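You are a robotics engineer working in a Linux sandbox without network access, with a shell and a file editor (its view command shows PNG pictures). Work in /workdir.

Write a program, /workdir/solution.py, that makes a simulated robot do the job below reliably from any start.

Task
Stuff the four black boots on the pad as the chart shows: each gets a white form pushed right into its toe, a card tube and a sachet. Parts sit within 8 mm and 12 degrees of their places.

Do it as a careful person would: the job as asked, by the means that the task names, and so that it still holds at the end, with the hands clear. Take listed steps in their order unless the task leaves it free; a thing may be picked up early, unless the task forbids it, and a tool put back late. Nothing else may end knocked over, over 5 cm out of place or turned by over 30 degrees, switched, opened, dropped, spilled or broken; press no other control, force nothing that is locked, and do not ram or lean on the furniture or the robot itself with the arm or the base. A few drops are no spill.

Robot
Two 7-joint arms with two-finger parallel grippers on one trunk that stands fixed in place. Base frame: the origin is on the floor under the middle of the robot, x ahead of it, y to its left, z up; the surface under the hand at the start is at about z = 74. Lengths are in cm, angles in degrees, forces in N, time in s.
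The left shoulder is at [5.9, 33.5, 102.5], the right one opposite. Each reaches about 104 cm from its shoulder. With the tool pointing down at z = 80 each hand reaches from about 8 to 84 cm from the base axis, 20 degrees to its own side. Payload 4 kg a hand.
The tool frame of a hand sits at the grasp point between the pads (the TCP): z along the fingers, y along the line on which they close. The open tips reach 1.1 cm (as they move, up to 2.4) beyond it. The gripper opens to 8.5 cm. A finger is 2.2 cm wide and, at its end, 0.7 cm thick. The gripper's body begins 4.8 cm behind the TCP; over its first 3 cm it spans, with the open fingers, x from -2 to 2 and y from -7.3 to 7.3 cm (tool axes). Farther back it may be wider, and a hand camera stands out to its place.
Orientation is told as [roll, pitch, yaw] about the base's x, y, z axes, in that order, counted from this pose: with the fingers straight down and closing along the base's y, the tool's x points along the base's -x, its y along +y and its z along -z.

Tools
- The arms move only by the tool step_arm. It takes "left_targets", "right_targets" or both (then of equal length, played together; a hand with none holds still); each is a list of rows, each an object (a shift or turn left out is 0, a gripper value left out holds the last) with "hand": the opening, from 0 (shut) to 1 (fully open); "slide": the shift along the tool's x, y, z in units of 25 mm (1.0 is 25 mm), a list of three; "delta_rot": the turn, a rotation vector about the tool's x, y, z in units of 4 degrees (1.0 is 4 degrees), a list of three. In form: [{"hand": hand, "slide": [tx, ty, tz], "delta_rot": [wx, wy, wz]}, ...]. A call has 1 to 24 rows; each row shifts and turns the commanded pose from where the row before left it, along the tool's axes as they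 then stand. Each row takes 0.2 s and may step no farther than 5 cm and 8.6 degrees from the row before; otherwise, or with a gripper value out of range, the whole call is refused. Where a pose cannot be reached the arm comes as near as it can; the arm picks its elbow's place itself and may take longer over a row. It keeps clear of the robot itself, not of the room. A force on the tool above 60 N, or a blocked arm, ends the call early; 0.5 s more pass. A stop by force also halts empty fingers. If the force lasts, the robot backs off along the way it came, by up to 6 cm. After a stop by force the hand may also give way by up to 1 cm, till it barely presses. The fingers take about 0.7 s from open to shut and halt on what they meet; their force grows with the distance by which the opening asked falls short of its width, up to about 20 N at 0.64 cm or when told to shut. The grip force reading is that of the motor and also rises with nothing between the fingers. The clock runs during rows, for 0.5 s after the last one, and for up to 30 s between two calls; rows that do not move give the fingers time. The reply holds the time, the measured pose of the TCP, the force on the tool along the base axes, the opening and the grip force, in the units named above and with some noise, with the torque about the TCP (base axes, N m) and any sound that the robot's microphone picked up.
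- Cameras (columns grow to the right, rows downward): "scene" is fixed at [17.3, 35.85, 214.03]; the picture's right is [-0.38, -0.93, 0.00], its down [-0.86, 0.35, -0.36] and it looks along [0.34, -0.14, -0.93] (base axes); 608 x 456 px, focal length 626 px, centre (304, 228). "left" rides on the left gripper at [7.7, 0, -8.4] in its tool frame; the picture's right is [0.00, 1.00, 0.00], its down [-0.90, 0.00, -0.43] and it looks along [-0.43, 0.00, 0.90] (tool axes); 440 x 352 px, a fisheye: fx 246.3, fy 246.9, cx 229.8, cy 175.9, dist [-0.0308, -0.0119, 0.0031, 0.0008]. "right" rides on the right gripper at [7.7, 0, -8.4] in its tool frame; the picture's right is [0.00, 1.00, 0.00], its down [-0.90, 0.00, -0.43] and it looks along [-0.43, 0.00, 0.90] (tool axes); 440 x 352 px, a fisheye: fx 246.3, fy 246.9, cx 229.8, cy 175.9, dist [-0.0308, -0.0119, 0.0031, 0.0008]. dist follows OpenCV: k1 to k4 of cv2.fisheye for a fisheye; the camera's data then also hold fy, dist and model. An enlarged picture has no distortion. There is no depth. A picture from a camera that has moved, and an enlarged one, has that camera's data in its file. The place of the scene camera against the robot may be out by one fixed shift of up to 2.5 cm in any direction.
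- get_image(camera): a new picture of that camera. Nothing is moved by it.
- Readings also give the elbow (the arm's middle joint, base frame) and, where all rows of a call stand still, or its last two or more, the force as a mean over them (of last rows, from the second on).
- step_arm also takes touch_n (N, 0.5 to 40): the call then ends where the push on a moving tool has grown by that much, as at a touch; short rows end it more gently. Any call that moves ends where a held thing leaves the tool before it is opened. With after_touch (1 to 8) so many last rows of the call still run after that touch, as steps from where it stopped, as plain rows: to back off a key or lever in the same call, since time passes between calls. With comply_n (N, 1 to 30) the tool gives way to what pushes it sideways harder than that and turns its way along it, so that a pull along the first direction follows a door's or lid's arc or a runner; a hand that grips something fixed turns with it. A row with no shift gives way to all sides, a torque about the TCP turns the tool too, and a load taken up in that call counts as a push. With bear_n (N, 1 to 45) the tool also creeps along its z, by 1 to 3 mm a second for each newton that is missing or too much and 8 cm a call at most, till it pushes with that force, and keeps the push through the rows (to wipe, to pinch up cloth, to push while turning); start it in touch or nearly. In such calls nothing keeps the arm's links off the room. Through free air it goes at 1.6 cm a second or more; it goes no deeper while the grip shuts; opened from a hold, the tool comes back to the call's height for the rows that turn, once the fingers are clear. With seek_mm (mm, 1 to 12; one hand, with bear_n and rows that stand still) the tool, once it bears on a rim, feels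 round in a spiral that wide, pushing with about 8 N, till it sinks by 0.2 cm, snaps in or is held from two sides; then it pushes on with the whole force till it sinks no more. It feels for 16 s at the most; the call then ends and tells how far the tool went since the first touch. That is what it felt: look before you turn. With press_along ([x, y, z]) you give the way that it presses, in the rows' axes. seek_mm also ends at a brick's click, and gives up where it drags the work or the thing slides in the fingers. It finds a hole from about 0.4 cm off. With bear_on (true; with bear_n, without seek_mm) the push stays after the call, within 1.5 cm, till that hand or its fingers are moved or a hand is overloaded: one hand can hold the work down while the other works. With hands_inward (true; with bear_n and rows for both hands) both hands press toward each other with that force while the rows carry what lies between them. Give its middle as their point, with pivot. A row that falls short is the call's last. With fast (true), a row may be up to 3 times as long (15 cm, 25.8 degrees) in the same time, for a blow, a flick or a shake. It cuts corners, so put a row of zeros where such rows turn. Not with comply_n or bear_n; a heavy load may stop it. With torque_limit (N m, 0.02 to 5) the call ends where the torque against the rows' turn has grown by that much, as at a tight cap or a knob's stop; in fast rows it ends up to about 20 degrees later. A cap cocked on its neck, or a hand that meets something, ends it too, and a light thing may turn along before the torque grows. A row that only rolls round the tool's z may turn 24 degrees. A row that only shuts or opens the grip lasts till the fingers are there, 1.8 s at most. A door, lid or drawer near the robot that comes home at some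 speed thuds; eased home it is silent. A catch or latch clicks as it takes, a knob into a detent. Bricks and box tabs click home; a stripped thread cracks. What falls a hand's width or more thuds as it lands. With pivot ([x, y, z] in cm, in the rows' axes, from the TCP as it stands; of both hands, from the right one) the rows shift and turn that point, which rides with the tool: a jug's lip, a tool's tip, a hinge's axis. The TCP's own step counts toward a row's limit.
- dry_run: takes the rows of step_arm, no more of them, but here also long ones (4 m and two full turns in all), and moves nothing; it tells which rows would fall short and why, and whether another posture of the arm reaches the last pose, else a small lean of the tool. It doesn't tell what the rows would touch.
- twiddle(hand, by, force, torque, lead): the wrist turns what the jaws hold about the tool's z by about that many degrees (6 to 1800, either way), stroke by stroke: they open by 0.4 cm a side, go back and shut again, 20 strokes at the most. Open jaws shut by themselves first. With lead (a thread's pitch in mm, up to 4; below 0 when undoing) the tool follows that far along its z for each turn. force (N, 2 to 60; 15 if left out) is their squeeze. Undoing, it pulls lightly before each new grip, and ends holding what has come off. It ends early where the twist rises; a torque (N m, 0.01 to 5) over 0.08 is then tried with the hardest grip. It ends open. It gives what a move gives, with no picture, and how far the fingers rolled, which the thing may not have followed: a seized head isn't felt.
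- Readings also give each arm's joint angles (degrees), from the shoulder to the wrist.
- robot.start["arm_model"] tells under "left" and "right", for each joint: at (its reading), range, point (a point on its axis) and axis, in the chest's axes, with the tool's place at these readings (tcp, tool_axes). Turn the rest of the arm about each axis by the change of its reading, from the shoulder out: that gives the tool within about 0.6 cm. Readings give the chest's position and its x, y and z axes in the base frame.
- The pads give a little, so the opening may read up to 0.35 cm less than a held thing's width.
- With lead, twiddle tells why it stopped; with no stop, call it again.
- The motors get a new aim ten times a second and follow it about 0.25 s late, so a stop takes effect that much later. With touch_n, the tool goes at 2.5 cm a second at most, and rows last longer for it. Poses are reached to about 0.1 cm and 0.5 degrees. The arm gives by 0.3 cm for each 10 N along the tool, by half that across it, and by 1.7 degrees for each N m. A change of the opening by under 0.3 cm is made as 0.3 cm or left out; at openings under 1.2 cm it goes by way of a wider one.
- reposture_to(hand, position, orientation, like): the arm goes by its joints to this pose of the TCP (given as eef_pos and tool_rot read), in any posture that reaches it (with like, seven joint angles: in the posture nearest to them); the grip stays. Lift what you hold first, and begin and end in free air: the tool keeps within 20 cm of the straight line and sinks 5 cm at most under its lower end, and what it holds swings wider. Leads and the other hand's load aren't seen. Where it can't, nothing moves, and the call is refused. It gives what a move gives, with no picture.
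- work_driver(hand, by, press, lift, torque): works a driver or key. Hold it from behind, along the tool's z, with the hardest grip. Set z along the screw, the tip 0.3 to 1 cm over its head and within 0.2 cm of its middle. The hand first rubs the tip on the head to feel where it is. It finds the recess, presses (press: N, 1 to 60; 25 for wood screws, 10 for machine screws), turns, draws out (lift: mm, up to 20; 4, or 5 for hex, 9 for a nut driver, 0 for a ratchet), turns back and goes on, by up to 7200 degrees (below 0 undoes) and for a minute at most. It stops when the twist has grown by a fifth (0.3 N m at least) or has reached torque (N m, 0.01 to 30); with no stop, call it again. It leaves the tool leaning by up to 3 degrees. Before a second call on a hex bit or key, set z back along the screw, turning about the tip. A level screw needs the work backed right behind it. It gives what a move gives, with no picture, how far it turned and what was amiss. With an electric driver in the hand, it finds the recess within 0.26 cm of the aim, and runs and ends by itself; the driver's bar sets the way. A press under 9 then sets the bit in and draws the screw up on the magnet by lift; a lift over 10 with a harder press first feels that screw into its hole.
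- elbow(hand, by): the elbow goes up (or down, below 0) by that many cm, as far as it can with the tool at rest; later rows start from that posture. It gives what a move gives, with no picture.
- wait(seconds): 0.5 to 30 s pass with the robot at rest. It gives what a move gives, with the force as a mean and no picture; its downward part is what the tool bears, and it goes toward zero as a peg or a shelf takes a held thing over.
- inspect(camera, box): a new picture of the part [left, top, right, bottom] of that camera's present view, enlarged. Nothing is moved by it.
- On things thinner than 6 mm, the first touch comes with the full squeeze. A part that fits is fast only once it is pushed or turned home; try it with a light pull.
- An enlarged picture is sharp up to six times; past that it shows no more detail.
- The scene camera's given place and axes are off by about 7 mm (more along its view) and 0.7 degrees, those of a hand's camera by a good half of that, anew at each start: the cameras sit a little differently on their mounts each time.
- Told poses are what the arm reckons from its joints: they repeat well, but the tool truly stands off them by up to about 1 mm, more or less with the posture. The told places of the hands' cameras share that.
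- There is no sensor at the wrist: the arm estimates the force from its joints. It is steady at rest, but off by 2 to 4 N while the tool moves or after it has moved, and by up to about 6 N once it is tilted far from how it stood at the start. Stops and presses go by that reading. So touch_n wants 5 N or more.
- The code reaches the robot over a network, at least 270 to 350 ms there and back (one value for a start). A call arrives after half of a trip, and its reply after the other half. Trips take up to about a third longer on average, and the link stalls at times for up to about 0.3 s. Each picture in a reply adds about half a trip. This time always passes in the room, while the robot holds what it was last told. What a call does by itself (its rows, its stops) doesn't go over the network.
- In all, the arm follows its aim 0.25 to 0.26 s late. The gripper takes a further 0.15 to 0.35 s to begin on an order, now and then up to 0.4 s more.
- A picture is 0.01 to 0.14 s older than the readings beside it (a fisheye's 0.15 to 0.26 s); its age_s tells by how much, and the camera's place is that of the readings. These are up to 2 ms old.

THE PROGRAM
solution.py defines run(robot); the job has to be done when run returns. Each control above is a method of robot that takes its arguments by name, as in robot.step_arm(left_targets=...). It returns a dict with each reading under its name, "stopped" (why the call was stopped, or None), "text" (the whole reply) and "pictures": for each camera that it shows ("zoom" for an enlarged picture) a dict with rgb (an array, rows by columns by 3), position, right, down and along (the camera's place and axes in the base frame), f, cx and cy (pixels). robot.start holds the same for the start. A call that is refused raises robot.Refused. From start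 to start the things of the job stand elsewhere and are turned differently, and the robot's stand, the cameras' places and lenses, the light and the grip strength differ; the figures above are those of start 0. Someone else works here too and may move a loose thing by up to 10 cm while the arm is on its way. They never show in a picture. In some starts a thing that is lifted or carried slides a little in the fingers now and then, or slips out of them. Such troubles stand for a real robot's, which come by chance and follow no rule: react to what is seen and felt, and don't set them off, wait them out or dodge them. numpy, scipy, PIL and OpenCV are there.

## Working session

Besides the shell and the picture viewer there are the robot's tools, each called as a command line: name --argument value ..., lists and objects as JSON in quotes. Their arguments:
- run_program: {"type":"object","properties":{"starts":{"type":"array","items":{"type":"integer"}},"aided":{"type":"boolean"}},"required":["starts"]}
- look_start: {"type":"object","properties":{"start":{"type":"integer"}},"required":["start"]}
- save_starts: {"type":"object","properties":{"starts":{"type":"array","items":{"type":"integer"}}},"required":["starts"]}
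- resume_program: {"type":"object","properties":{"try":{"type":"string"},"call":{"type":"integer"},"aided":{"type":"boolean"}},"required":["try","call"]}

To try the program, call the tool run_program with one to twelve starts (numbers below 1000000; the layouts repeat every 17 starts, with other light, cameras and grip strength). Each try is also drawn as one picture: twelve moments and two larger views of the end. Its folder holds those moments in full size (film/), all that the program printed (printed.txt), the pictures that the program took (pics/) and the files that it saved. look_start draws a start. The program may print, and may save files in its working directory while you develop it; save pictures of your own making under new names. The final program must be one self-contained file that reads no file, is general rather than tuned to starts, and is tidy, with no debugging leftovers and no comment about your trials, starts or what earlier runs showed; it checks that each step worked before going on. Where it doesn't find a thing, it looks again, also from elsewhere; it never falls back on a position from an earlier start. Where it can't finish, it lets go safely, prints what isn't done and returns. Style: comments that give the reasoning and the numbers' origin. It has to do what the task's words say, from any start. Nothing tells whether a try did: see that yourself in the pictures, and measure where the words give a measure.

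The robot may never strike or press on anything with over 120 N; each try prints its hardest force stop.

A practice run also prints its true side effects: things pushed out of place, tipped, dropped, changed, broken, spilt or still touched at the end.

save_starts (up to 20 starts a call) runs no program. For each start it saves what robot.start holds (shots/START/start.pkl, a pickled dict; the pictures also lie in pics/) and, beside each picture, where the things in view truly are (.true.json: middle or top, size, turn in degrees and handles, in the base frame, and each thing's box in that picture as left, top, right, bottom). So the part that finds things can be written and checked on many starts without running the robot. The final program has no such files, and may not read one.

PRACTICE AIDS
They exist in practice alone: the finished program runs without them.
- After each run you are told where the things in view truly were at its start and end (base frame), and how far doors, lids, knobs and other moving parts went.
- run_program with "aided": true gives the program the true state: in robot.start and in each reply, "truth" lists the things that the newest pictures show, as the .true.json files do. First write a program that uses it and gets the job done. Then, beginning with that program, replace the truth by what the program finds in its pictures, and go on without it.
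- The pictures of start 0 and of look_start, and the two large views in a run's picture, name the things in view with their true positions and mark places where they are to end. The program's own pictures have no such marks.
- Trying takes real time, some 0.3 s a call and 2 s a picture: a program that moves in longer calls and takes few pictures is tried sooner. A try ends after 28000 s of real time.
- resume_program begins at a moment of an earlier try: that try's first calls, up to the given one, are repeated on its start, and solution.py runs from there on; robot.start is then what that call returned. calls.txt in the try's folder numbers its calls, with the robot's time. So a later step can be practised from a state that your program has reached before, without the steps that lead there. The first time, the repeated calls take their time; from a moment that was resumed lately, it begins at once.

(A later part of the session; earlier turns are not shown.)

run_program --starts '[135,136,137,138,139,140,141,142,143,144,145,146]'

```text
start 135: the program ran to its end; ended at 810 s after 406 calls; force stops 0; side effects: none; picture: runs/075_start135/film.png
truly, at the start (base frame, cm): marked boot pad middle [64.7, 21.0, 74.2], turned -90.0 degrees; left black boot middle [64.6, 39.2, 84.2], turned 0.0 degrees; right black boot middle [64.6, 28.0, 84.2], turned 0.0 degrees; left black boot middle [64.6, 14.0, 84.2], turned 0.0 degrees; right black boot middle [64.6, 2.8, 84.2], turned 0.0 degrees; white shoe form middle [51.0, 51.2, 78.9], turned 1.0 degrees; card tube middle [65.9, -13.8, 82.0], turned -68.0 degrees; silica gel sachet middle [49.3, -11.7, 77.1], turned -85.0 degrees; white shoe form middle [50.9, 65.6, 78.9], turned -4.0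 degrees; card tube middle [60.5, -30.2, 82.0], turned 170.0 degrees; silica gel sachet middle [49.9, -18.8, 77.1], turned -85.0 degrees; white shoe form middle [74.1, 52.2, 78.9], turned -7.0 degrees; card tube middle [78.8, -11.1, 82.0], turned 14.0 degrees; silica gel sachet middle [54.2, -11.2, 77.1], turned -85.0 degrees; white shoe form middle [68.8, 63.2, 78.9], turned 1.0 degrees; card tube middle [87.8, -24.0, 82.0], turned 34.0 degrees
truly, at the end (base frame, cm): marked boot pad middle [64.7, 21.0, 74.2], turned -90.0 degrees; left black boot middle [64.6, 39.2, 84.2], turned 0.0 degrees; right black boot middle [64.6, 28.1, 84.2], turned 0.0 degrees; left black boot middle [64.6, 14.1, 84.2], turned 0.0 degrees; right black boot middle [64.6, 2.9, 84.2], turned 0.0 degrees; white shoe form middle [68.4, 39.3, 81.4], turned -1.0 degrees; card tube middle [56.7, 39.3, 85.7], turned -70.0 degrees; silica gel sachet middle [56.8, 3.1, 80.3], turned 178.0 degrees; white shoe form middle [68.7, 28.0, 81.4], turned 2.0 degrees; card tube middle [56.7, 14.1, 85.7], turned -161.0 degrees; white shoe form middle [68.6, 2.9, 81.4], turned 1.0 degrees; card tube middle [56.7, 28.0, 85.7], turned 58.0 degrees; white shoe form middle [68.6, 14.1, 81.4], turned -2.0 degrees; card tube middle [56.4, 2.9, 85.7], turned 7.0 degrees; link plate middle [50.2, 81.6, 77.2], turned 0.0 degrees
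Done: each boot has its form, tube and sachet.

start 136: the program ran to its end; ended at 797 s after 409 calls; force stops 0; side effects: none; picture: runs/075_start136/film.png
truly, at the start (base frame, cm): marked boot pad middle [62.2, 16.5, 74.2], turned -90.0 degrees; left black boot middle [62.1, 34.7, 84.2], turned 0.0 degrees; right black boot middle [62.1, 23.5, 84.2], turned 0.0 degrees; left black boot middle [62.1, 9.5, 84.2], turned 0.0 degrees; right black boot middle [62.1, -1.7, 84.2], turned 0.0 degrees; white shoe form middle [50.1, 48.1, 78.9], turned 3.0 degrees; card tube middle [60.7, -14.5, 82.0], turned 77.0 degrees; silica gel sachet middle [44.3, -16.7, 77.1], turned -89.0 degrees; white shoe form middle [50.6, 61.2, 78.9], turned -5.0 degrees; card tube middle [70.3, -31.4, 82.0], turned -39.0 degrees; silica gel sachet middle [44.4, -23.9, 77.1], turned -89.0 degrees; white shoe form middle [69.2, 47.6, 78.9], turned -1.0 degrees; card tube middle [71.9, -14.5, 82.0], turned 111.0 degrees; silica gel sachet middle [49.3, -16.6, 77.1], turned -89.0 degrees; white shoe form middle [79.7, 59.1, 78.9], turned 7.0 degrees; card tube middle [94.4, -15.7, 82.0], turned 95.0 degrees
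truly, at the end (base frame, cm): marked boot pad middle [62.2, 16.5, 74.2], turned -90.0 degrees; left black boot middle [62.1, 34.7, 84.2], turned 0.0 degrees; right black boot middle [62.1, 23.5, 84.2], turned 0.0 degrees; left black boot middle [62.1, 9.5, 84.2], turned 0.0 degrees; right black boot middle [62.1, -1.7, 84.2], turned 0.0 degrees; white shoe form middle [66.0, 34.6, 81.4], turned 0.0 degrees; card tube middle [54.0, 34.8, 85.7], turned 47.0 degrees; silica gel sachet middle [54.6, -1.9, 80.3], turned -179.0 degrees; white shoe form middle [66.2, 23.7, 81.4], turned 1.0 degrees; card tube middle [53.8, 9.4, 85.7], turned -11.0 degrees; white shoe form middle [66.0, 9.6, 81.4], turned -1.0 degrees; card tube middle [54.1, 23.3, 85.7], turned 111.0 degrees; white shoe form middle [66.2, -1.6, 81.4], turned 1.0 degrees; card tube middle [54.3, -1.8, 85.7], turned 81.0 degrees; link plate middle [50.2, 76.6, 77.2], turned 0.0 degrees; size plug middle [57.7, 76.8, 76.3], turned -90.0 degrees
Done: each boot has its form, tube and sachet.

start 137: the program ran to its end; ended at 921 s after 435 calls; force stops 0; side effects: none; picture: runs/075_start137/film.png
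truly, at the start (base frame, cm): marked boot pad middle [53.9, 26.7, 74.2], turned -91.0 degrees; left black boot middle [54.0, 44.9, 84.2], turned -1.0 degrees; right black boot middle [53.9, 33.7, 84.2], turned -1.0 degrees; left black boot middle [53.7, 19.7, 84.2], turned -1.0 degrees; right black boot middle [53.6, 8.5, 84.2], turned -1.0 degrees; white shoe form middle [41.8, 58.9, 78.9], turned -2.0 degrees; card tube middle [49.7, -7.9, 82.0], turned -117.0 degrees; silica gel sachet middle [35.8, -7.7, 77.1], turned -92.0 degrees; white shoe form middle [41.2, 73.1, 78.9], turned -20.0 degrees; card tube middle [70.1, -25.4, 82.0], turned -46.0 degrees; silica gel sachet middle [35.5, -14.9, 77.1], turned -92.0 degrees; white shoe form middle [62.5, 58.8, 78.9], turned 1.0 degrees; card tube middle [72.5, -12.2, 82.0], turned 126.0 degrees; silica gel sachet middle [40.7, -7.9, 77.1], turned -92.0 degrees; white shoe form middle [64.9, 69.7, 78.9], turned 19.0 degrees; card tube middle [61.4, -8.0, 82.0], turned -68.0 degrees
truly, at the end (base frame, cm): marked boot pad middle [53.9, 26.7, 74.2], turned -91.0 degrees; left black boot middle [54.0, 44.9, 84.2], turned -1.0 degrees; right black boot middle [53.9, 33.7, 84.2], turned -1.0 degrees; left black boot middle [53.8, 19.7, 84.2], turned -1.0 degrees; right black boot middle [53.6, 8.5, 84.2], turned -1.0 degrees; card tube middle [46.0, 45.0, 85.7], turned -118.0 degrees; silica gel sachet middle [46.2, 8.1, 80.3], turned 180.0 degrees; white shoe form middle [57.5, 8.5, 81.4], turned 0.0 degrees; card tube middle [45.9, 8.3, 85.7], turned -46.0 degrees; card tube middle [45.9, 19.9, 85.7], turned 109.0 degrees; white shoe form middle [57.7, 19.6, 81.4], turned -1.0 degrees; card tube middle [46.0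, 33.8, 85.7], turned -69.0 degrees; left sole middle [52.4, -50.9, 76.7], turned 0.0 degrees; link plate middle [40.2, 86.6, 77.2], turned 0.0 degrees
Done: each boot has its form, tube and sachet.

start 138: the program ran to its end; ended at 903 s after 437 calls; force stops 0; side effects: none; picture: runs/075_start138/film.png
truly, at the start (base frame, cm): marked boot pad middle [52.2, 16.2, 74.2], turned -94.0 degrees; left black boot middle [53.5, 34.3, 84.2], turned -4.0 degrees; right black boot middle [52.6, 23.2, 84.2], turned -4.0 degrees; left black boot middle [51.5, 9.2, 84.2], turned -4.0 degrees; right black boot middle [50.7, -2.0, 84.2], turned -4.0 degrees; white shoe form middle [40.5, 48.5, 78.9], turned -7.0 degrees; card tube middle [56.0, -20.3, 82.0], turned -129.0 degrees; silica gel sachet middle [42.3, -16.2, 77.1], turned -89.0 degrees; white shoe form middle [42.0, 58.7, 78.9], turned -5.0 degrees; card tube middle [53.7, -36.7, 82.0], turned -65.0 degrees; silica gel sachet middle [42.4, -23.3, 77.1], turned -89.0 degrees; white shoe form middle [62.5, 48.4, 78.9], turned -6.0 degrees; card tube middle [66.3, -17.5, 82.0], turned -128.0 degrees; silica gel sachet middle [47.3, -16.1, 77.1], turned -89.0 degrees; white shoe form middle [65.4, 62.1, 78.9], turned 16.0 degrees; card tube middle [62.8, -29.7, 82.0], turned 161.0 degrees
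truly, at the end (base frame, cm): marked boot pad middle [52.2, 16.2, 74.2], turned -95.0 degrees; left black boot middle [53.6, 34.3, 84.2], turned -5.0 degrees; right black boot middle [52.7, 23.3, 84.2], turned -5.0 degrees; left black boot middle [51.6, 9.3, 84.2], turned -5.0 degrees; right black boot middle [50.7, -1.9, 84.2], turned -4.0 degrees; card tube middle [45.8, 35.1, 85.7], turned -148.0 degrees; silica gel sachet middle [43.2, -1.4, 80.3], turned 177.0 degrees; card tube middle [42.8, -1.3, 85.7], turned -69.0 degrees; white shoe form middle [55.5, 8.9, 81.4], turned -5.0 degrees; card tube middle [44.8, 24.1, 85.7], turned -148.0 degrees; white shoe form middle [54.5, -2.3, 81.4], turned -4.0 degrees; card tube middle [43.5, 10.1, 85.7], turned 157.0 degrees; link plate middle [40.2, 76.6, 77.2], turned 0.0 degrees; left sole middle [52.5, -60.9, 76.7], turned 0.0 degrees; thumb screw middle [47.7, 86.0, 77.4], turned -90.0 degrees; steel thimble middle [47.7, 81.3, 76.4], turned -90.0 degrees
Trouble: the form slipped out.
Done: each boot has its form, tube and sachet.

start 139: the program ran to its end; ended at 832 s after 408 calls; force stops 0; side effects: none; picture: runs/075_start139/film.png
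truly, at the start (base frame, cm): marked boot pad middle [49.9, 15.7, 74.2], turned -88.0 degrees; left black boot middle [49.3, 33.8, 84.2], turned 2.0 degrees; right black boot middle [49.6, 22.7, 84.2], turned 2.0 degrees; left black boot middle [50.0, 8.6, 84.2], turned 2.0 degrees; right black boot middle [50.3, -2.5, 84.2], turned 2.0 degrees; white shoe form middle [42.0, 47.6, 78.9], turned 7.0 degrees; card tube middle [54.2, -16.6, 82.0], turned -111.0 degrees; silica gel sachet middle [39.4, -17.9, 77.1], turned -102.0 degrees; white shoe form middle [42.4, 62.3, 78.9], turned -1.0 degrees; card tube middle [63.4, -31.1, 82.0], turned -89.0 degrees; silica gel sachet middle [38.0, -25.0, 77.1], turned -102.0 degrees; white shoe form middle [65.0, 47.4, 78.9], turned -2.0 degrees; card tube middle [71.7, -10.7, 82.0], turned 166.0 degrees; silica gel sachet middle [44.3, -18.9, 77.1], turned -102.0 degrees; white shoe form middle [68.8, 60.9, 78.9], turned 4.0 degrees; card tube middle [73.7, -20.0, 82.0], turned 107.0 degrees
truly, at the end (base frame, cm): marked boot pad middle [49.9, 15.7, 74.2], turned -88.0 degrees; left black boot middle [49.3, 33.8, 84.2], turned 2.0 degrees; right black boot middle [49.7, 22.7, 84.2], turned 2.0 degrees; left black boot middle [50.1, 8.7, 84.2], turned 1.0 degrees; right black boot middle [50.4, -2.2, 84.2], turned -1.0 degrees; white shoe form middle [54.3, -2.3, 81.4], turned 0.0 degrees; card tube middle [41.6, 33.4, 85.7], turned -95.0 degrees; silica gel sachet middle [42.7, -2.2, 80.3], turned -180.0 degrees; card tube middle [42.3, -2.3, 85.7], turned -89.0 degrees; white shoe form middle [53.5, 22.8, 81.4], turned 2.0 degrees; card tube middle [41.6, 22.3, 85.7], turned -163.0 degrees; white shoe form middle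 [53.9, 8.8, 81.4], turned 1.0 degrees; card tube middle [41.7, 8.5, 85.7], turned 106.0 degrees; link plate middle [40.2, 76.6, 77.2], turned 0.0 degrees; left sole middle [52.4, -60.9, 76.7], turned 0.0 degrees; size plug middle [47.7, 76.8, 76.3], turned -90.0 degrees
Done: each boot has its form, tube and sachet.

start 140: the program ran to its end; ended at 812 s after 409 calls; force stops 0; side effects: none; picture: runs/075_start140/film.png
truly, at the start (base frame, cm): marked boot pad middle [48.4, 22.3, 74.2], turned -89.0 degrees; left black boot middle [48.1, 40.4, 84.2], turned 1.0 degrees; right black boot middle [48.3, 29.3, 84.2], turned 1.0 degrees; left black boot middle [48.4, 15.3, 84.2], turned 1.0 degrees; right black boot middle [48.6, 4.1, 84.2], turned 1.0 degrees; white shoe form middle [34.6, 53.0, 78.9], turned 3.0 degrees; card tube middle [51.8, -14.0, 82.0], turned -74.0 degrees; silica gel sachet middle [29.6, -11.7, 77.1], turned -78.0 degrees; white shoe form middle [36.8, 63.8, 78.9], turned -9.0 degrees; card tube middle [54.9, -26.0, 82.0], turned 41.0 degrees; silica gel sachet middle [31.0, -18.8, 77.1], turned -78.0 degrees; white shoe form middle [55.4, 53.2, 78.9], turned -2.0 degrees; card tube middle [60.2, -8.5, 82.0], turned 77.0 degrees; silica gel sachet middle [34.4, -10.7, 77.1], turned -78.0 degrees; white shoe form middle [67.6, 63.1, 78.9], turned -1.0 degrees; card tube middle [73.5, -14.4, 82.0], turned -43.0 degrees
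truly, at the end (base frame, cm): marked boot pad middle [48.5, 22.3, 74.2], turned -89.0 degrees; left black boot middle [48.1, 40.5, 84.2], turned 1.0 degrees; right black boot middle [48.3, 29.3, 84.2], turned 1.0 degrees; left black boot middle [48.5, 15.3, 84.2], turned 1.0 degrees; right black boot middle [48.6, 4.1, 84.2], turned 1.0 degrees; white shoe form middle [52.0, 40.5, 81.4], turned 0.0 degrees; card tube middle [40.3, 29.0, 85.7], turned -74.0 degrees; silica gel sachet middle [40.8, 3.9, 80.3], turned -179.0 degrees; white shoe form middle [52.2, 29.3, 81.4], turned 2.0 degrees; card tube middle [40.4, 15.3, 85.7], turned 54.0 degrees; white shoe form middle [52.4, 15.3, 81.4], turned 0.0 degrees; card tube middle [40.0, 40.4, 85.7], turned 77.0 degrees; white shoe form middle [52.4, 4.3, 81.4], turned 1.0 degrees; card tube middle [40.3, 4.0, 85.7], turned -44.0 degrees; left sole middle [47.5, -55.9, 76.7], turned 0.0 degrees; link plate middle [35.2, 81.6, 77.2], turned 0.0 degrees
Done: each boot has its form, tube and sachet.

start 141: the program ran to its end; ended at 809 s after 410 calls; force stops 0; side effects: none; picture: runs/075_start141/film.png
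truly, at the start (base frame, cm): marked boot pad middle [57.2, 11.8, 74.2], turned -92.0 degrees; left black boot middle [57.8, 30.0, 84.2], turned -2.0 degrees; right black boot middle [57.4, 18.8, 84.2], turned -2.0 degrees; left black boot middle [56.9, 4.8, 84.2], turned -2.0 degrees; right black boot middle [56.5, -6.3, 84.2], turned -2.0 degrees; white shoe form middle [46.9, 43.0, 78.9], turned 3.0 degrees; card tube middle [80.6, -16.3, 82.0], turned -4.0 degrees; silica gel sachet middle [50.1, -19.1, 77.1], turned -90.0 degrees; white shoe form middle [46.2, 57.1, 78.9], turned 3.0 degrees; card tube middle [61.9, -38.5, 82.0], turned 13.0 degrees; silica gel sachet middle [50.2, -26.3, 77.1], turned -90.0 degrees; white shoe form middle [66.2, 44.3, 78.9], turned 0.0 degrees; card tube middle [82.4, -28.1, 82.0], turned -163.0 degrees; silica gel sachet middle [55.1, -19.0, 77.1], turned -90.0 degrees; white shoe form middle [67.5, 55.0, 78.9], turned -3.0 degrees; card tube middle [64.0, -23.1, 82.0], turned -104.0 degrees
truly, at the end (base frame, cm): marked boot pad middle [57.2, 11.8, 74.2], turned -92.0 degrees; left black boot middle [57.8, 30.0, 84.2], turned -2.0 degrees; right black boot middle [57.4, 18.9, 84.2], turned -2.0 degrees; left black boot middle [56.9, 4.9, 84.2], turned -2.0 degrees; right black boot middle [56.5, -6.1, 84.2], turned -4.0 degrees; white shoe form middle [60.5, -6.3, 81.4], turned -3.0 degrees; card tube middle [49.6, 19.0, 85.7], turned 23.0 degrees; silica gel sachet middle [48.7, -5.6, 80.3], turned -4.0 degrees; white shoe form middle [61.8, 29.8, 81.4], turned -3.0 degrees; card tube middle [48.8, 5.3, 85.7], turned 11.0 degrees; white shoe form middle [61.4, 18.7, 81.4], turned 0.0 degrees; card tube middle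 [48.3, -5.5, 85.7], turned 163.0 degrees; silica gel sachet middle [49.2, 5.1, 80.3], turned 178.0 degrees; white shoe form middle [60.7, 4.8, 81.4], turned -1.0 degrees; card tube middle [49.9, 30.5, 85.7], turned -107.0 degrees; link plate middle [45.2, 71.6, 77.2], turned 0.0 degrees
Done: each boot has its form, tube and sachet.

start 142: the program ran to its end; ended at 850 s after 414 calls; force stops 0; side effects: none; picture: runs/075_start142/film.png
truly, at the start (base frame, cm): marked boot pad middle [53.6, 16.7, 74.2], turned -89.0 degrees; left black boot middle [53.1, 34.9, 84.2], turned 1.0 degrees; right black boot middle [53.4, 23.8, 84.2], turned 1.0 degrees; left black boot middle [53.7, 9.7, 84.2], turned 1.0 degrees; right black boot middle [54.0, -1.4, 84.2], turned 1.0 degrees; white shoe form middle [40.1, 48.2, 78.9], turned 3.0 degrees; card tube middle [55.3, -17.4, 82.0], turned 152.0 degrees; silica gel sachet middle [37.0, -14.5, 77.1], turned -100.0 degrees; white shoe form middle [41.2, 59.7, 78.9], turned -2.0 degrees; card tube middle [47.7, -31.9, 82.0], turned -139.0 degrees; silica gel sachet middle [35.8, -21.6, 77.1], turned -100.0 degrees; white shoe form middle [62.3, 48.9, 78.9], turned 3.0 degrees; card tube middle [67.2, -13.8, 82.0], turned 19.0 degrees; silica gel sachet middle [41.9, -15.3, 77.1], turned -100.0 degrees; white shoe form middle [66.9, 59.1, 78.9], turned 10.0 degrees; card tube middle [66.0, -29.5, 82.0], turned -71.0 degrees
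truly, at the end (base frame, cm): marked boot pad middle [53.7, 16.7, 74.2], turned -89.0 degrees; left black boot middle [53.1, 34.9, 84.2], turned 1.0 degrees; right black boot middle [53.4, 23.8, 84.2], turned 1.0 degrees; left black boot middle [53.7, 9.7, 84.2], turned 1.0 degrees; right black boot middle [54.0, -1.4, 84.2], turned 1.0 degrees; white shoe form middle [57.1, 35.0, 81.4], turned 1.0 degrees; card tube middle [45.2, 34.9, 85.7], turned -163.0 degrees; silica gel sachet middle [46.4, -1.8, 80.3], turned -177.0 degrees; white shoe form middle [57.4, 24.0, 81.4], turned 2.0 degrees; card tube middle [45.7, 9.5, 85.7], turned -136.0 degrees; silica gel sachet middle [45.8, 23.6, 80.3], turned -178.0 degrees; white shoe form middle [57.5, 10.0, 81.4], turned 1.0 degrees; card tube middle [45.4, 23.6, 85.7], turned -10.0 degrees; silica gel sachet middle [46.1, 9.5, 80.3], turned -179.0 degrees; white shoe form middle [58.1, -1.2, 81.4], turned 2.0 degrees; card tube middle [46.1, -1.7, 85.7], turned -70.0 degrees
Done: each boot has its form, tube and sachet.

start 143: the program ran to its end; ended at 775 s after 408 calls; force stops 0; side effects: none; picture: runs/075_start143/film.png
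truly, at the start (base frame, cm): marked boot pad middle [59.5, 17.1, 74.2], turned -90.0 degrees; left black boot middle [59.3, 35.3, 84.2], turned 0.0 degrees; right black boot middle [59.4, 24.1, 84.2], turned 0.0 degrees; left black boot middle [59.5, 10.1, 84.2], turned 0.0 degrees; right black boot middle [59.6, -1.1, 84.2], turned 0.0 degrees; white shoe form middle [51.3, 48.3, 78.9], turned 1.0 degrees; card tube middle [72.6, -15.3, 82.0], turned -163.0 degrees; silica gel sachet middle [48.0, -18.3, 77.1], turned -76.0 degrees; white shoe form middle [52.1, 58.5, 78.9], turned -7.0 degrees; card tube middle [63.0, -28.2, 82.0], turned -94.0 degrees; silica gel sachet middle [49.8, -25.2, 77.1], turned -76.0 degrees; white shoe form middle [71.7, 47.2, 78.9], turned 0.0 degrees; card tube middle [83.2, -11.9, 82.0], turned 82.0 degrees; silica gel sachet middle [52.8, -17.0, 77.1], turned -76.0 degrees; white shoe form middle [72.8, 61.0, 78.9], turned 6.0 degrees; card tube middle [82.4, -20.7, 82.0], turned -158.0 degrees
truly, at the end (base frame, cm): marked boot pad middle [59.6, 17.1, 74.2], turned -90.0 degrees; left black boot middle [59.3, 35.3, 84.2], turned 0.0 degrees; right black boot middle [59.4, 24.2, 84.2], turned 0.0 degrees; left black boot middle [59.5, 10.1, 84.2], turned 0.0 degrees; right black boot middle [59.6, -1.0, 84.2], turned 0.0 degrees; white shoe form middle [63.2, 35.4, 81.4], turned 0.0 degrees; card tube middle [51.2, 35.4, 85.7], turned -164.0 degrees; silica gel sachet middle [52.0, -1.2, 80.3], turned -178.0 degrees; white shoe form middle [63.3, 24.2, 81.4], turned 1.0 degrees; card tube middle [51.4, 23.9, 85.7], turned -48.0 degrees; white shoe form middle [63.3, 10.4, 81.4], turned -1.0 degrees; card tube middle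 [51.7, 10.3, 85.7], turned 22.0 degrees; white shoe form middle [63.5, -1.1, 81.4], turned 1.0 degrees; card tube middle [51.6, -1.1, 85.7], turned 172.0 degrees; silica gel sachet middle [51.6, 35.4, 80.3], turned 2.0 degrees; link plate middle [50.2, 76.6, 77.2], turned 0.0 degrees
Done: each boot has its form, tube and sachet.

start 144: the program ran to its end; ended at 790 s after 406 calls; force stops 0; side effects: none; picture: runs/075_start144/film.png
truly, at the start (base frame, cm): marked boot pad middle [57.2, 21.5, 74.2], turned -90.0 degrees; left black boot middle [57.1, 39.7, 84.2], turned 0.0 degrees; right black boot middle [57.1, 28.5, 84.2], turned 0.0 degrees; left black boot middle [57.1, 14.5, 84.2], turned 0.0 degrees; right black boot middle [57.1, 3.3, 84.2], turned 0.0 degrees; white shoe form middle [45.7, 51.8, 78.9], turned -1.0 degrees; card tube middle [60.9, -11.5, 82.0], turned -163.0 degrees; silica gel sachet middle [42.1, -15.9, 77.1], turned -85.0 degrees; white shoe form middle [45.5, 63.5, 78.9], turned -16.0 degrees; card tube middle [60.2, -24.5, 82.0], turned -81.0 degrees; silica gel sachet middle [42.7, -23.1, 77.1], turned -85.0 degrees; white shoe form middle [67.6, 53.9, 78.9], turned 2.0 degrees; card tube middle [85.5, -3.2, 82.0], turned -133.0 degrees; silica gel sachet middle [47.1, -15.5, 77.1], turned -85.0 degrees; white shoe form middle [64.0, 64.3, 78.9], turned -4.0 degrees; card tube middle [78.4, -19.4, 82.0], turned -69.0 degrees
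truly, at the end (base frame, cm): marked boot pad middle [57.2, 21.5, 74.2], turned -90.0 degrees; left black boot middle [57.1, 39.6, 84.2], turned 0.0 degrees; right black boot middle [57.1, 28.5, 84.2], turned 0.0 degrees; left black boot middle [57.1, 14.3, 84.2], turned 1.0 degrees; right black boot middle [57.1, 3.3, 84.2], turned 0.0 degrees; card tube middle [49.2, 39.8, 85.7], turned -118.0 degrees; silica gel sachet middle [49.5, 3.4, 80.3], turned -179.0 degrees; card tube middle [49.2, 28.5, 85.7], turned -96.0 degrees; white shoe form middle [60.9, 14.5, 81.4], turned 1.0 degrees; card tube middle [49.1, 3.3, 85.7], turned -163.0 degrees; white shoe form middle [61.0, 3.2, 81.4], turned 1.0 degrees; card tube middle [49.2, 14.2, 85.7], turned -39.0 degrees; link plate middle [45.2, 81.6, 77.2], turned 0.0 degrees; left sole middle [57.4, -55.9, 76.7], turned 0.0 degrees; size plug middle [52.7, 81.8, 76.3], turned -90.0 degrees; link pin middle [44.5, 86.6, 77.4], turned -90.0 degrees
Done: each boot has its form, tube and sachet.

start 145: the program ran to its end; ended at 851 s after 415 calls; force stops 0; side effects: none; picture: runs/075_start145/film.png
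truly, at the start (base frame, cm): marked boot pad middle [53.9, 21.8, 74.2], turned -87.0 degrees; left black boot middle [52.9, 39.9, 84.2], turned 3.0 degrees; right black boot middle [53.5, 28.8, 84.2], turned 3.0 degrees; left black boot middle [54.1, 14.8, 84.2], turned 3.0 degrees; right black boot middle [54.6, 3.6, 84.2], turned 3.0 degrees; white shoe form middle [46.7, 53.0, 78.9], turned -1.0 degrees; card tube middle [66.6, -11.9, 82.0], turned -79.0 degrees; silica gel sachet middle [42.0, -13.1, 77.1], turned -60.0 degrees; white shoe form middle [46.1, 67.1, 78.9], turned 2.0 degrees; card tube middle [63.4, -23.3, 82.0], turned 99.0 degrees; silica gel sachet middle [45.5, -19.3, 77.1], turned -60.0 degrees; white shoe form middle [68.4, 53.7, 78.9], turned 1.0 degrees; card tube middle [77.6, -4.5, 82.0], turned 178.0 degrees; silica gel sachet middle [46.3, -10.6, 77.1], turned -60.0 degrees; white shoe form middle [66.4, 68.1, 78.9], turned 24.0 degrees; card tube middle [81.2, -13.4, 82.0], turned -50.0 degrees
truly, at the end (base frame, cm): marked boot pad middle [53.9, 21.8, 74.2], turned -87.0 degrees; left black boot middle [53.0, 39.9, 84.2], turned 3.0 degrees; right black boot middle [53.5, 28.8, 84.2], turned 3.0 degrees; left black boot middle [54.1, 14.9, 84.2], turned 1.0 degrees; right black boot middle [54.6, 3.6, 84.2], turned 3.0 degrees; card tube middle [45.0, 39.8, 85.7], turned -92.0 degrees; card tube middle [46.1, 14.6, 85.7], turned 106.0 degrees; white shoe form middle [58.6, 3.9, 81.4], turned 4.0 degrees; card tube middle [45.5, 28.3, 85.7], turned 167.0 degrees; silica gel sachet middle [47.1, 3.1, 80.3], turned -179.0 degrees; white shoe form middle [58.2, 15.0, 81.4], turned 0.0 degrees; card tube middle [46.7, 3.0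, 85.7], turned -42.0 degrees; link plate middle [45.2, 81.6, 77.2], turned 0.0 degrees; left sole middle [57.4, -55.9, 76.7], turned 0.0 degrees; size plug middle [52.7, 81.8, 76.3], turned -90.0 degrees; link pin middle [44.5, 86.6, 77.4], turned -90.0 degrees
Done: each boot has its form, tube and sachet.

start 146: the program ran to its end; ended at 985 s after 493 calls; force stops 0; side effects: none; picture: runs/075_start146/film.png
truly, at the start (base frame, cm): marked boot pad middle [47.2, 26.5, 74.2], turned -90.0 degrees; left black boot middle [47.1, 44.7, 84.2], turned 0.0 degrees; right black boot middle [47.1, 33.5, 84.2], turned 0.0 degrees; left black boot middle [47.1, 19.5, 84.2], turned 0.0 degrees; right black boot middle [47.1, 8.3, 84.2], turned 0.0 degrees; white shoe form middle [36.6, 58.4, 78.9], turned 1.0 degrees; card tube middle [48.9, -6.9, 82.0], turned 105.0 degrees; silica gel sachet middle [35.0, -9.9, 77.1], turned -100.0 degrees; white shoe form middle [37.5, 69.4, 78.9], turned 4.0 degrees; card tube middle [46.7, -27.0, 82.0], turned 95.0 degrees; silica gel sachet middle [33.8, -17.0, 77.1], turned -100.0 degrees; white shoe form middle [57.8, 58.8, 78.9], turned -3.0 degrees; card tube middle [66.5, -4.1, 82.0], turned 151.0 degrees; silica gel sachet middle [39.9, -10.8, 77.1], turned -100.0 degrees; white shoe form middle [57.0, 70.0, 78.9], turned -18.0 degrees; card tube middle [56.9, -16.2, 82.0], turned 41.0 degrees
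truly, at the end (base frame, cm): marked boot pad middle [47.2, 26.5, 74.2], turned -90.0 degrees; left black boot middle [47.1, 44.7, 84.2], turned 0.0 degrees; right black boot middle [47.1, 33.5, 84.2], turned 0.0 degrees; left black boot middle [47.1, 19.5, 84.2], turned 0.0 degrees; right black boot middle [47.1, 8.3, 84.2], turned 0.0 degrees; card tube middle [38.8, 44.8, 85.7], turned 104.0 degrees; silica gel sachet middle [39.1, 8.4, 80.3], turned -178.0 degrees; card tube middle [38.7, 8.1, 85.7], turned 79.0 degrees; white shoe form middle [51.1, 19.4, 81.4], turned -1.0 degrees; card tube middle [39.1, 33.6, 85.7], turned -179.0 degrees; white shoe form middle [51.1, 8.3, 81.4], turned 1.0 degrees; card tube middle [39.4, 19.7, 85.7], turned 86.0 degrees; left sole middle [47.4, -50.9, 76.7], turned 0.0 degrees
Trouble: the form slipped out.
Trouble: the tube slipped out.
Done: each boot has its form, tube and sachet.
```

```bash
cd /workdir && cp final.py fallback6.py && cat zs.py && python zs.py '075*' 4
```

```text
"""dev: contact sheet of the last zoom pictures of unaided runs"""
import glob,sys,cv2,numpy as np,ds
ims=[];lab=[]
n=int(sys.argv[2]) if len(sys.argv)>2 else 4
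for d in sorted(glob.glob(f'/workdir/runs/{sys.argv[1]}')):
    Zs=sorted(glob.glob(d+'/pics/*zoom*.png'))
    for f in Zs[-n:]:
        im=cv2.imread(f)[...,::-1]; ims.append(im[70:370,70:370]); lab.append(d.split('start')[1]+' '+f.split('/')[-1][:3])
ds.sheet(ims,lab,cols=8,sc=float(sys.argv[3]) if len(sys.argv)>3 else 0.55,g=0.35)
```

View /workdir/v/a.png

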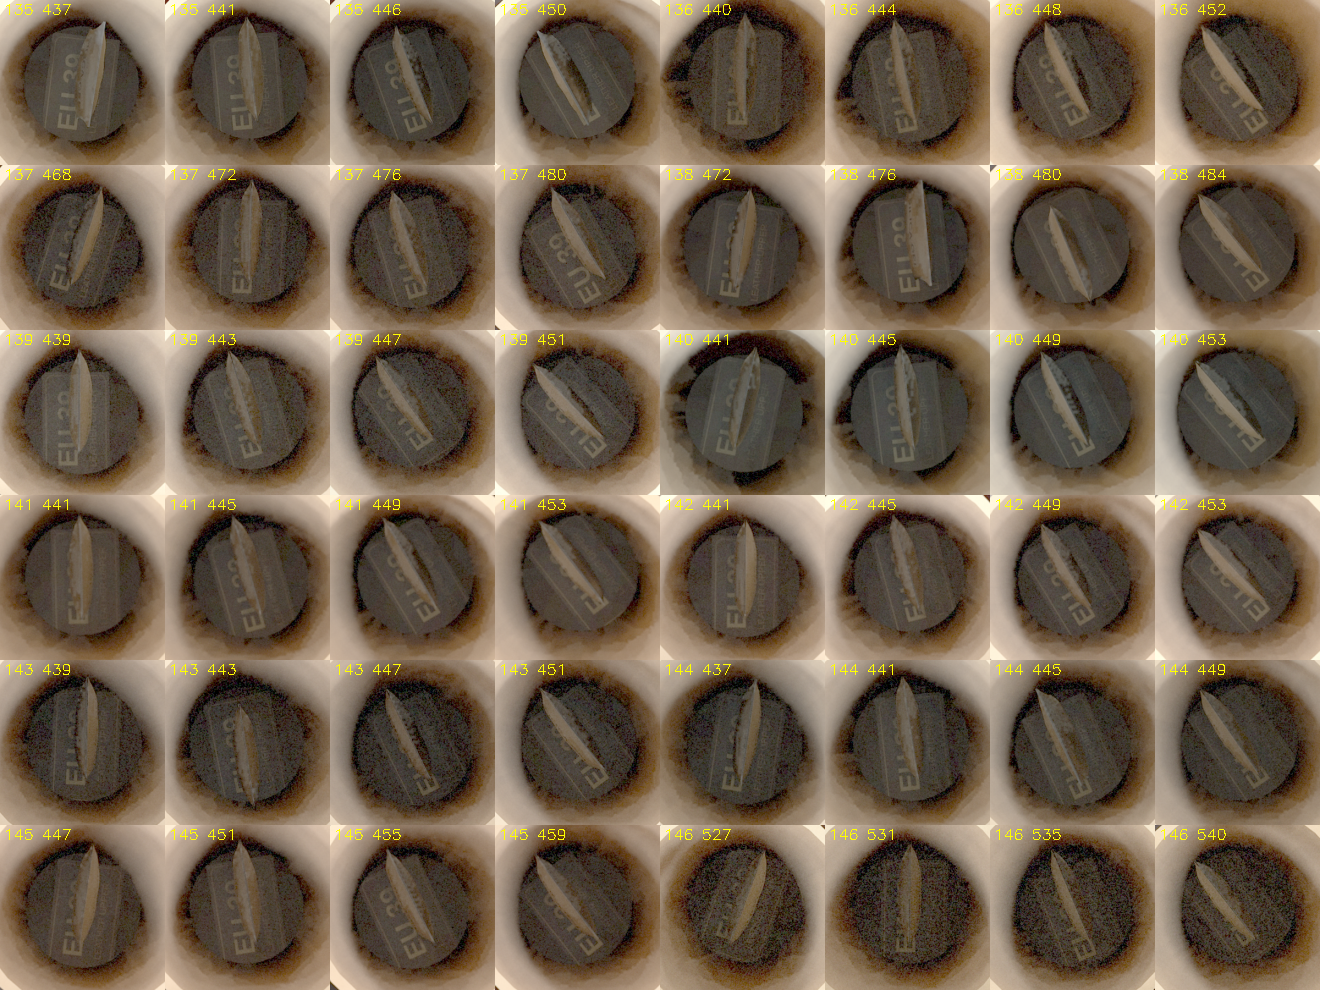

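```bash
cd /workdir && cat stub_moved.py moved.py; cat inject.py; cat stub.py
```

```text
import sys; sys.path.insert(0,'/workdir')
import numpy as np
from rec import drive
def run(robot):
    def go(job,r):
        import final as F
        rng=np.random.default_rng(int(abs(robot.start['pictures']['scene']['rgb'].astype(int).sum())))
        orig=job.approach; count={}
        when={k:rng.integers(0,3) for k in ('form','tube','sachet')}
        def approach(arm,thing,station,landmark):
            n=count[thing.name]=count.get(thing.name,-1)+1
            if n==when[thing.name]:
                group=[t for t in job.loose if t is thing or thing.name=='sachet' and t.name in('rack','sachet')]
                old=[t.pose for t in group]; c=F.shift(*(landmark or thing).centre)
                for _ in range(60):
                    a,d,yaw=rng.uniform(0,360),rng.uniform(3,10),rng.uniform(-25,25)
                    D=F.shift(d*F.cos(a),d*F.sin(a))@c@F.spin(yaw*F.Z)@F.inv(c)
                    goal=D@thing.pose@thing.grip.pose
                    hull=D@(landmark or thing).pose
                    room=np.vstack([t.columns() for t in job.boots+job.loose if t not in group])
                    free=F.clearance([F.up(3,hull)],(landmark or thing).hull,room+(0,0,0,99),job.wall)>0.5
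                    if free and job.merit(arm,[station(goal)],thing.grip.opening,job.columns(),0.5)>0 and arm.slack([goal]).min()>0:
                        for t in group: t.pose=D@t.pose
                        print(f'[{r.n}] MOVED',thing.name,round(d,1),round(a),round(yaw)); break
            return orig(arm,thing,station,landmark)
        job.approach=approach
        job.run()
    drive(robot,go)
"""things that changed place between pictures while no hand was near them"""
from vis import *
import sys,glob
for d in sorted(glob.glob(f'runs/{int(sys.argv[1]):03d}_start*')):
    R=pickle.load(open(d+'/rec.pkl','rb')); start=[t for t in R['start']['truth']]; seen=set()
    for e in R['log']:
        for t in e['truth'] or []:
            same=[s for s in start if s['name']==t['name']]
            if not same or not any(k in t['name'] for k in ('form','tube','boot','pad')): 
                if not same: start.append(t); continue
            dd=min(norm(np.subtract(s['centre'],t['centre'])) for s in same)
            inboot=any(norm(np.subtract(b['centre'],t['centre'])[:2])<11 and abs(b['centre'][1]-t['centre'][1])<3 for b in start if 'black boot' in b['name'] and 'boot' not in t['name'])
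            key=(t['name'],*np.round(np.array(t['centre'])/2))
            if dd>1.0 and not inboot and t['centre'][2]<83 and key not in seen and ('sachet' not in t['name'] or t['centre'][2]<76 or dd>9): seen.add(key); print(d[-8:],e['n'],e['tag'],t['name'],t['centre'],t['yaw'],t['tilt'],round(dd,1))
"""dev: runs chosen steps and lets things fall during the carry"""
import sys; sys.path.insert(0,'/workdir')
import numpy as np
from rec import drive
def run_with(robot,kinds,steps,seed=0,budget=4,force=False):
    def go(job,r):
        import final as F
        rng=np.random.default_rng(seed+int(robot.start['pictures']['scene']['rgb'].astype(int).sum()))
        state=dict(left=budget,last=None)
        for arm in job.arms:
            def follow(way,gap=None,arm=arm,orig=arm.follow):
                th=arm.load
                if th and th.name in kinds and state['left'] and state['last']!=state.get('step') and sys._getframe(2).f_code.co_name.startswith('bring'):
                    state['left']-=1; state['last']=state.get('step')
                    poses=F.subdivide([arm.aim,*way[0]],4.6,8.2); k=int(rng.integers(0,len(poses)))
                    if k>20: arm.move(*poses[:k-20],step=4.6,angle=8.2); poses=poses[k-20:]; k=20
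                    rows=arm.rows(poses[:k+3]); rows[k]['hand']=min(1,(arm.gap+1.5)/8.5)
                    arm.note(r.step_arm(**{f'{arm.side}_targets':rows})); arm.aim=arm.pose; arm.stopped='the held thing left the tool'
                    print(f'[{r.n}] DROP',th.name,F.put(F.inv(job.pad),arm.pose[:3,3]).round())
                    return False
                return orig(way,gap)
            arm.follow=follow
        if force:
            plan0=job.plan; laid=[]
            def plan(things,grips,*a):
                if grips is F.TUBE_GRIPS and not any(t.upright for t in things) and not laid:
                    laid.append(1); print(f'[{r.n}] forced lay_out'); raise F.Lost('x')
                return plan0(things,grips,*a)
            job.plan=plan
        lay=job.lay_out
        def lay_out(tubes): print(f'[{r.n}] LAY_OUT',[F.put(F.inv(job.pad),t.centre).round() for t in tubes]); return lay(tubes)
        job.lay_out=lay_out
        if steps is None:
            orig=job.persist
            def persist(step,*b): state['step']=(step.__name__,*map(id,b)); return orig(step,*b)
            job.persist=persist
            return job.run()
        job.persist(job.take_stock)
        for name in steps:
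            step=getattr(job,name+'_step'); failed=[]
            for b in job.boots[::-1 if name=='sachet' else 1]:
                state['step']=(name,id(b))
                if not job.persist(step,b): failed.append(b)
            for b in failed:
                state['last']=state['step']
                if not job.persist(step,b): print(f'[{r.n}] FAILED',name,job.boots.index(b)+1)
        job.working.park()
    drive(robot,go)
import sys; sys.path.insert(0,'/workdir')
from rec import drive
def run(robot): drive(robot)
```

```bash
cd /workdir && cp stub_moved.py solution.py
```

```text
(no output)
```

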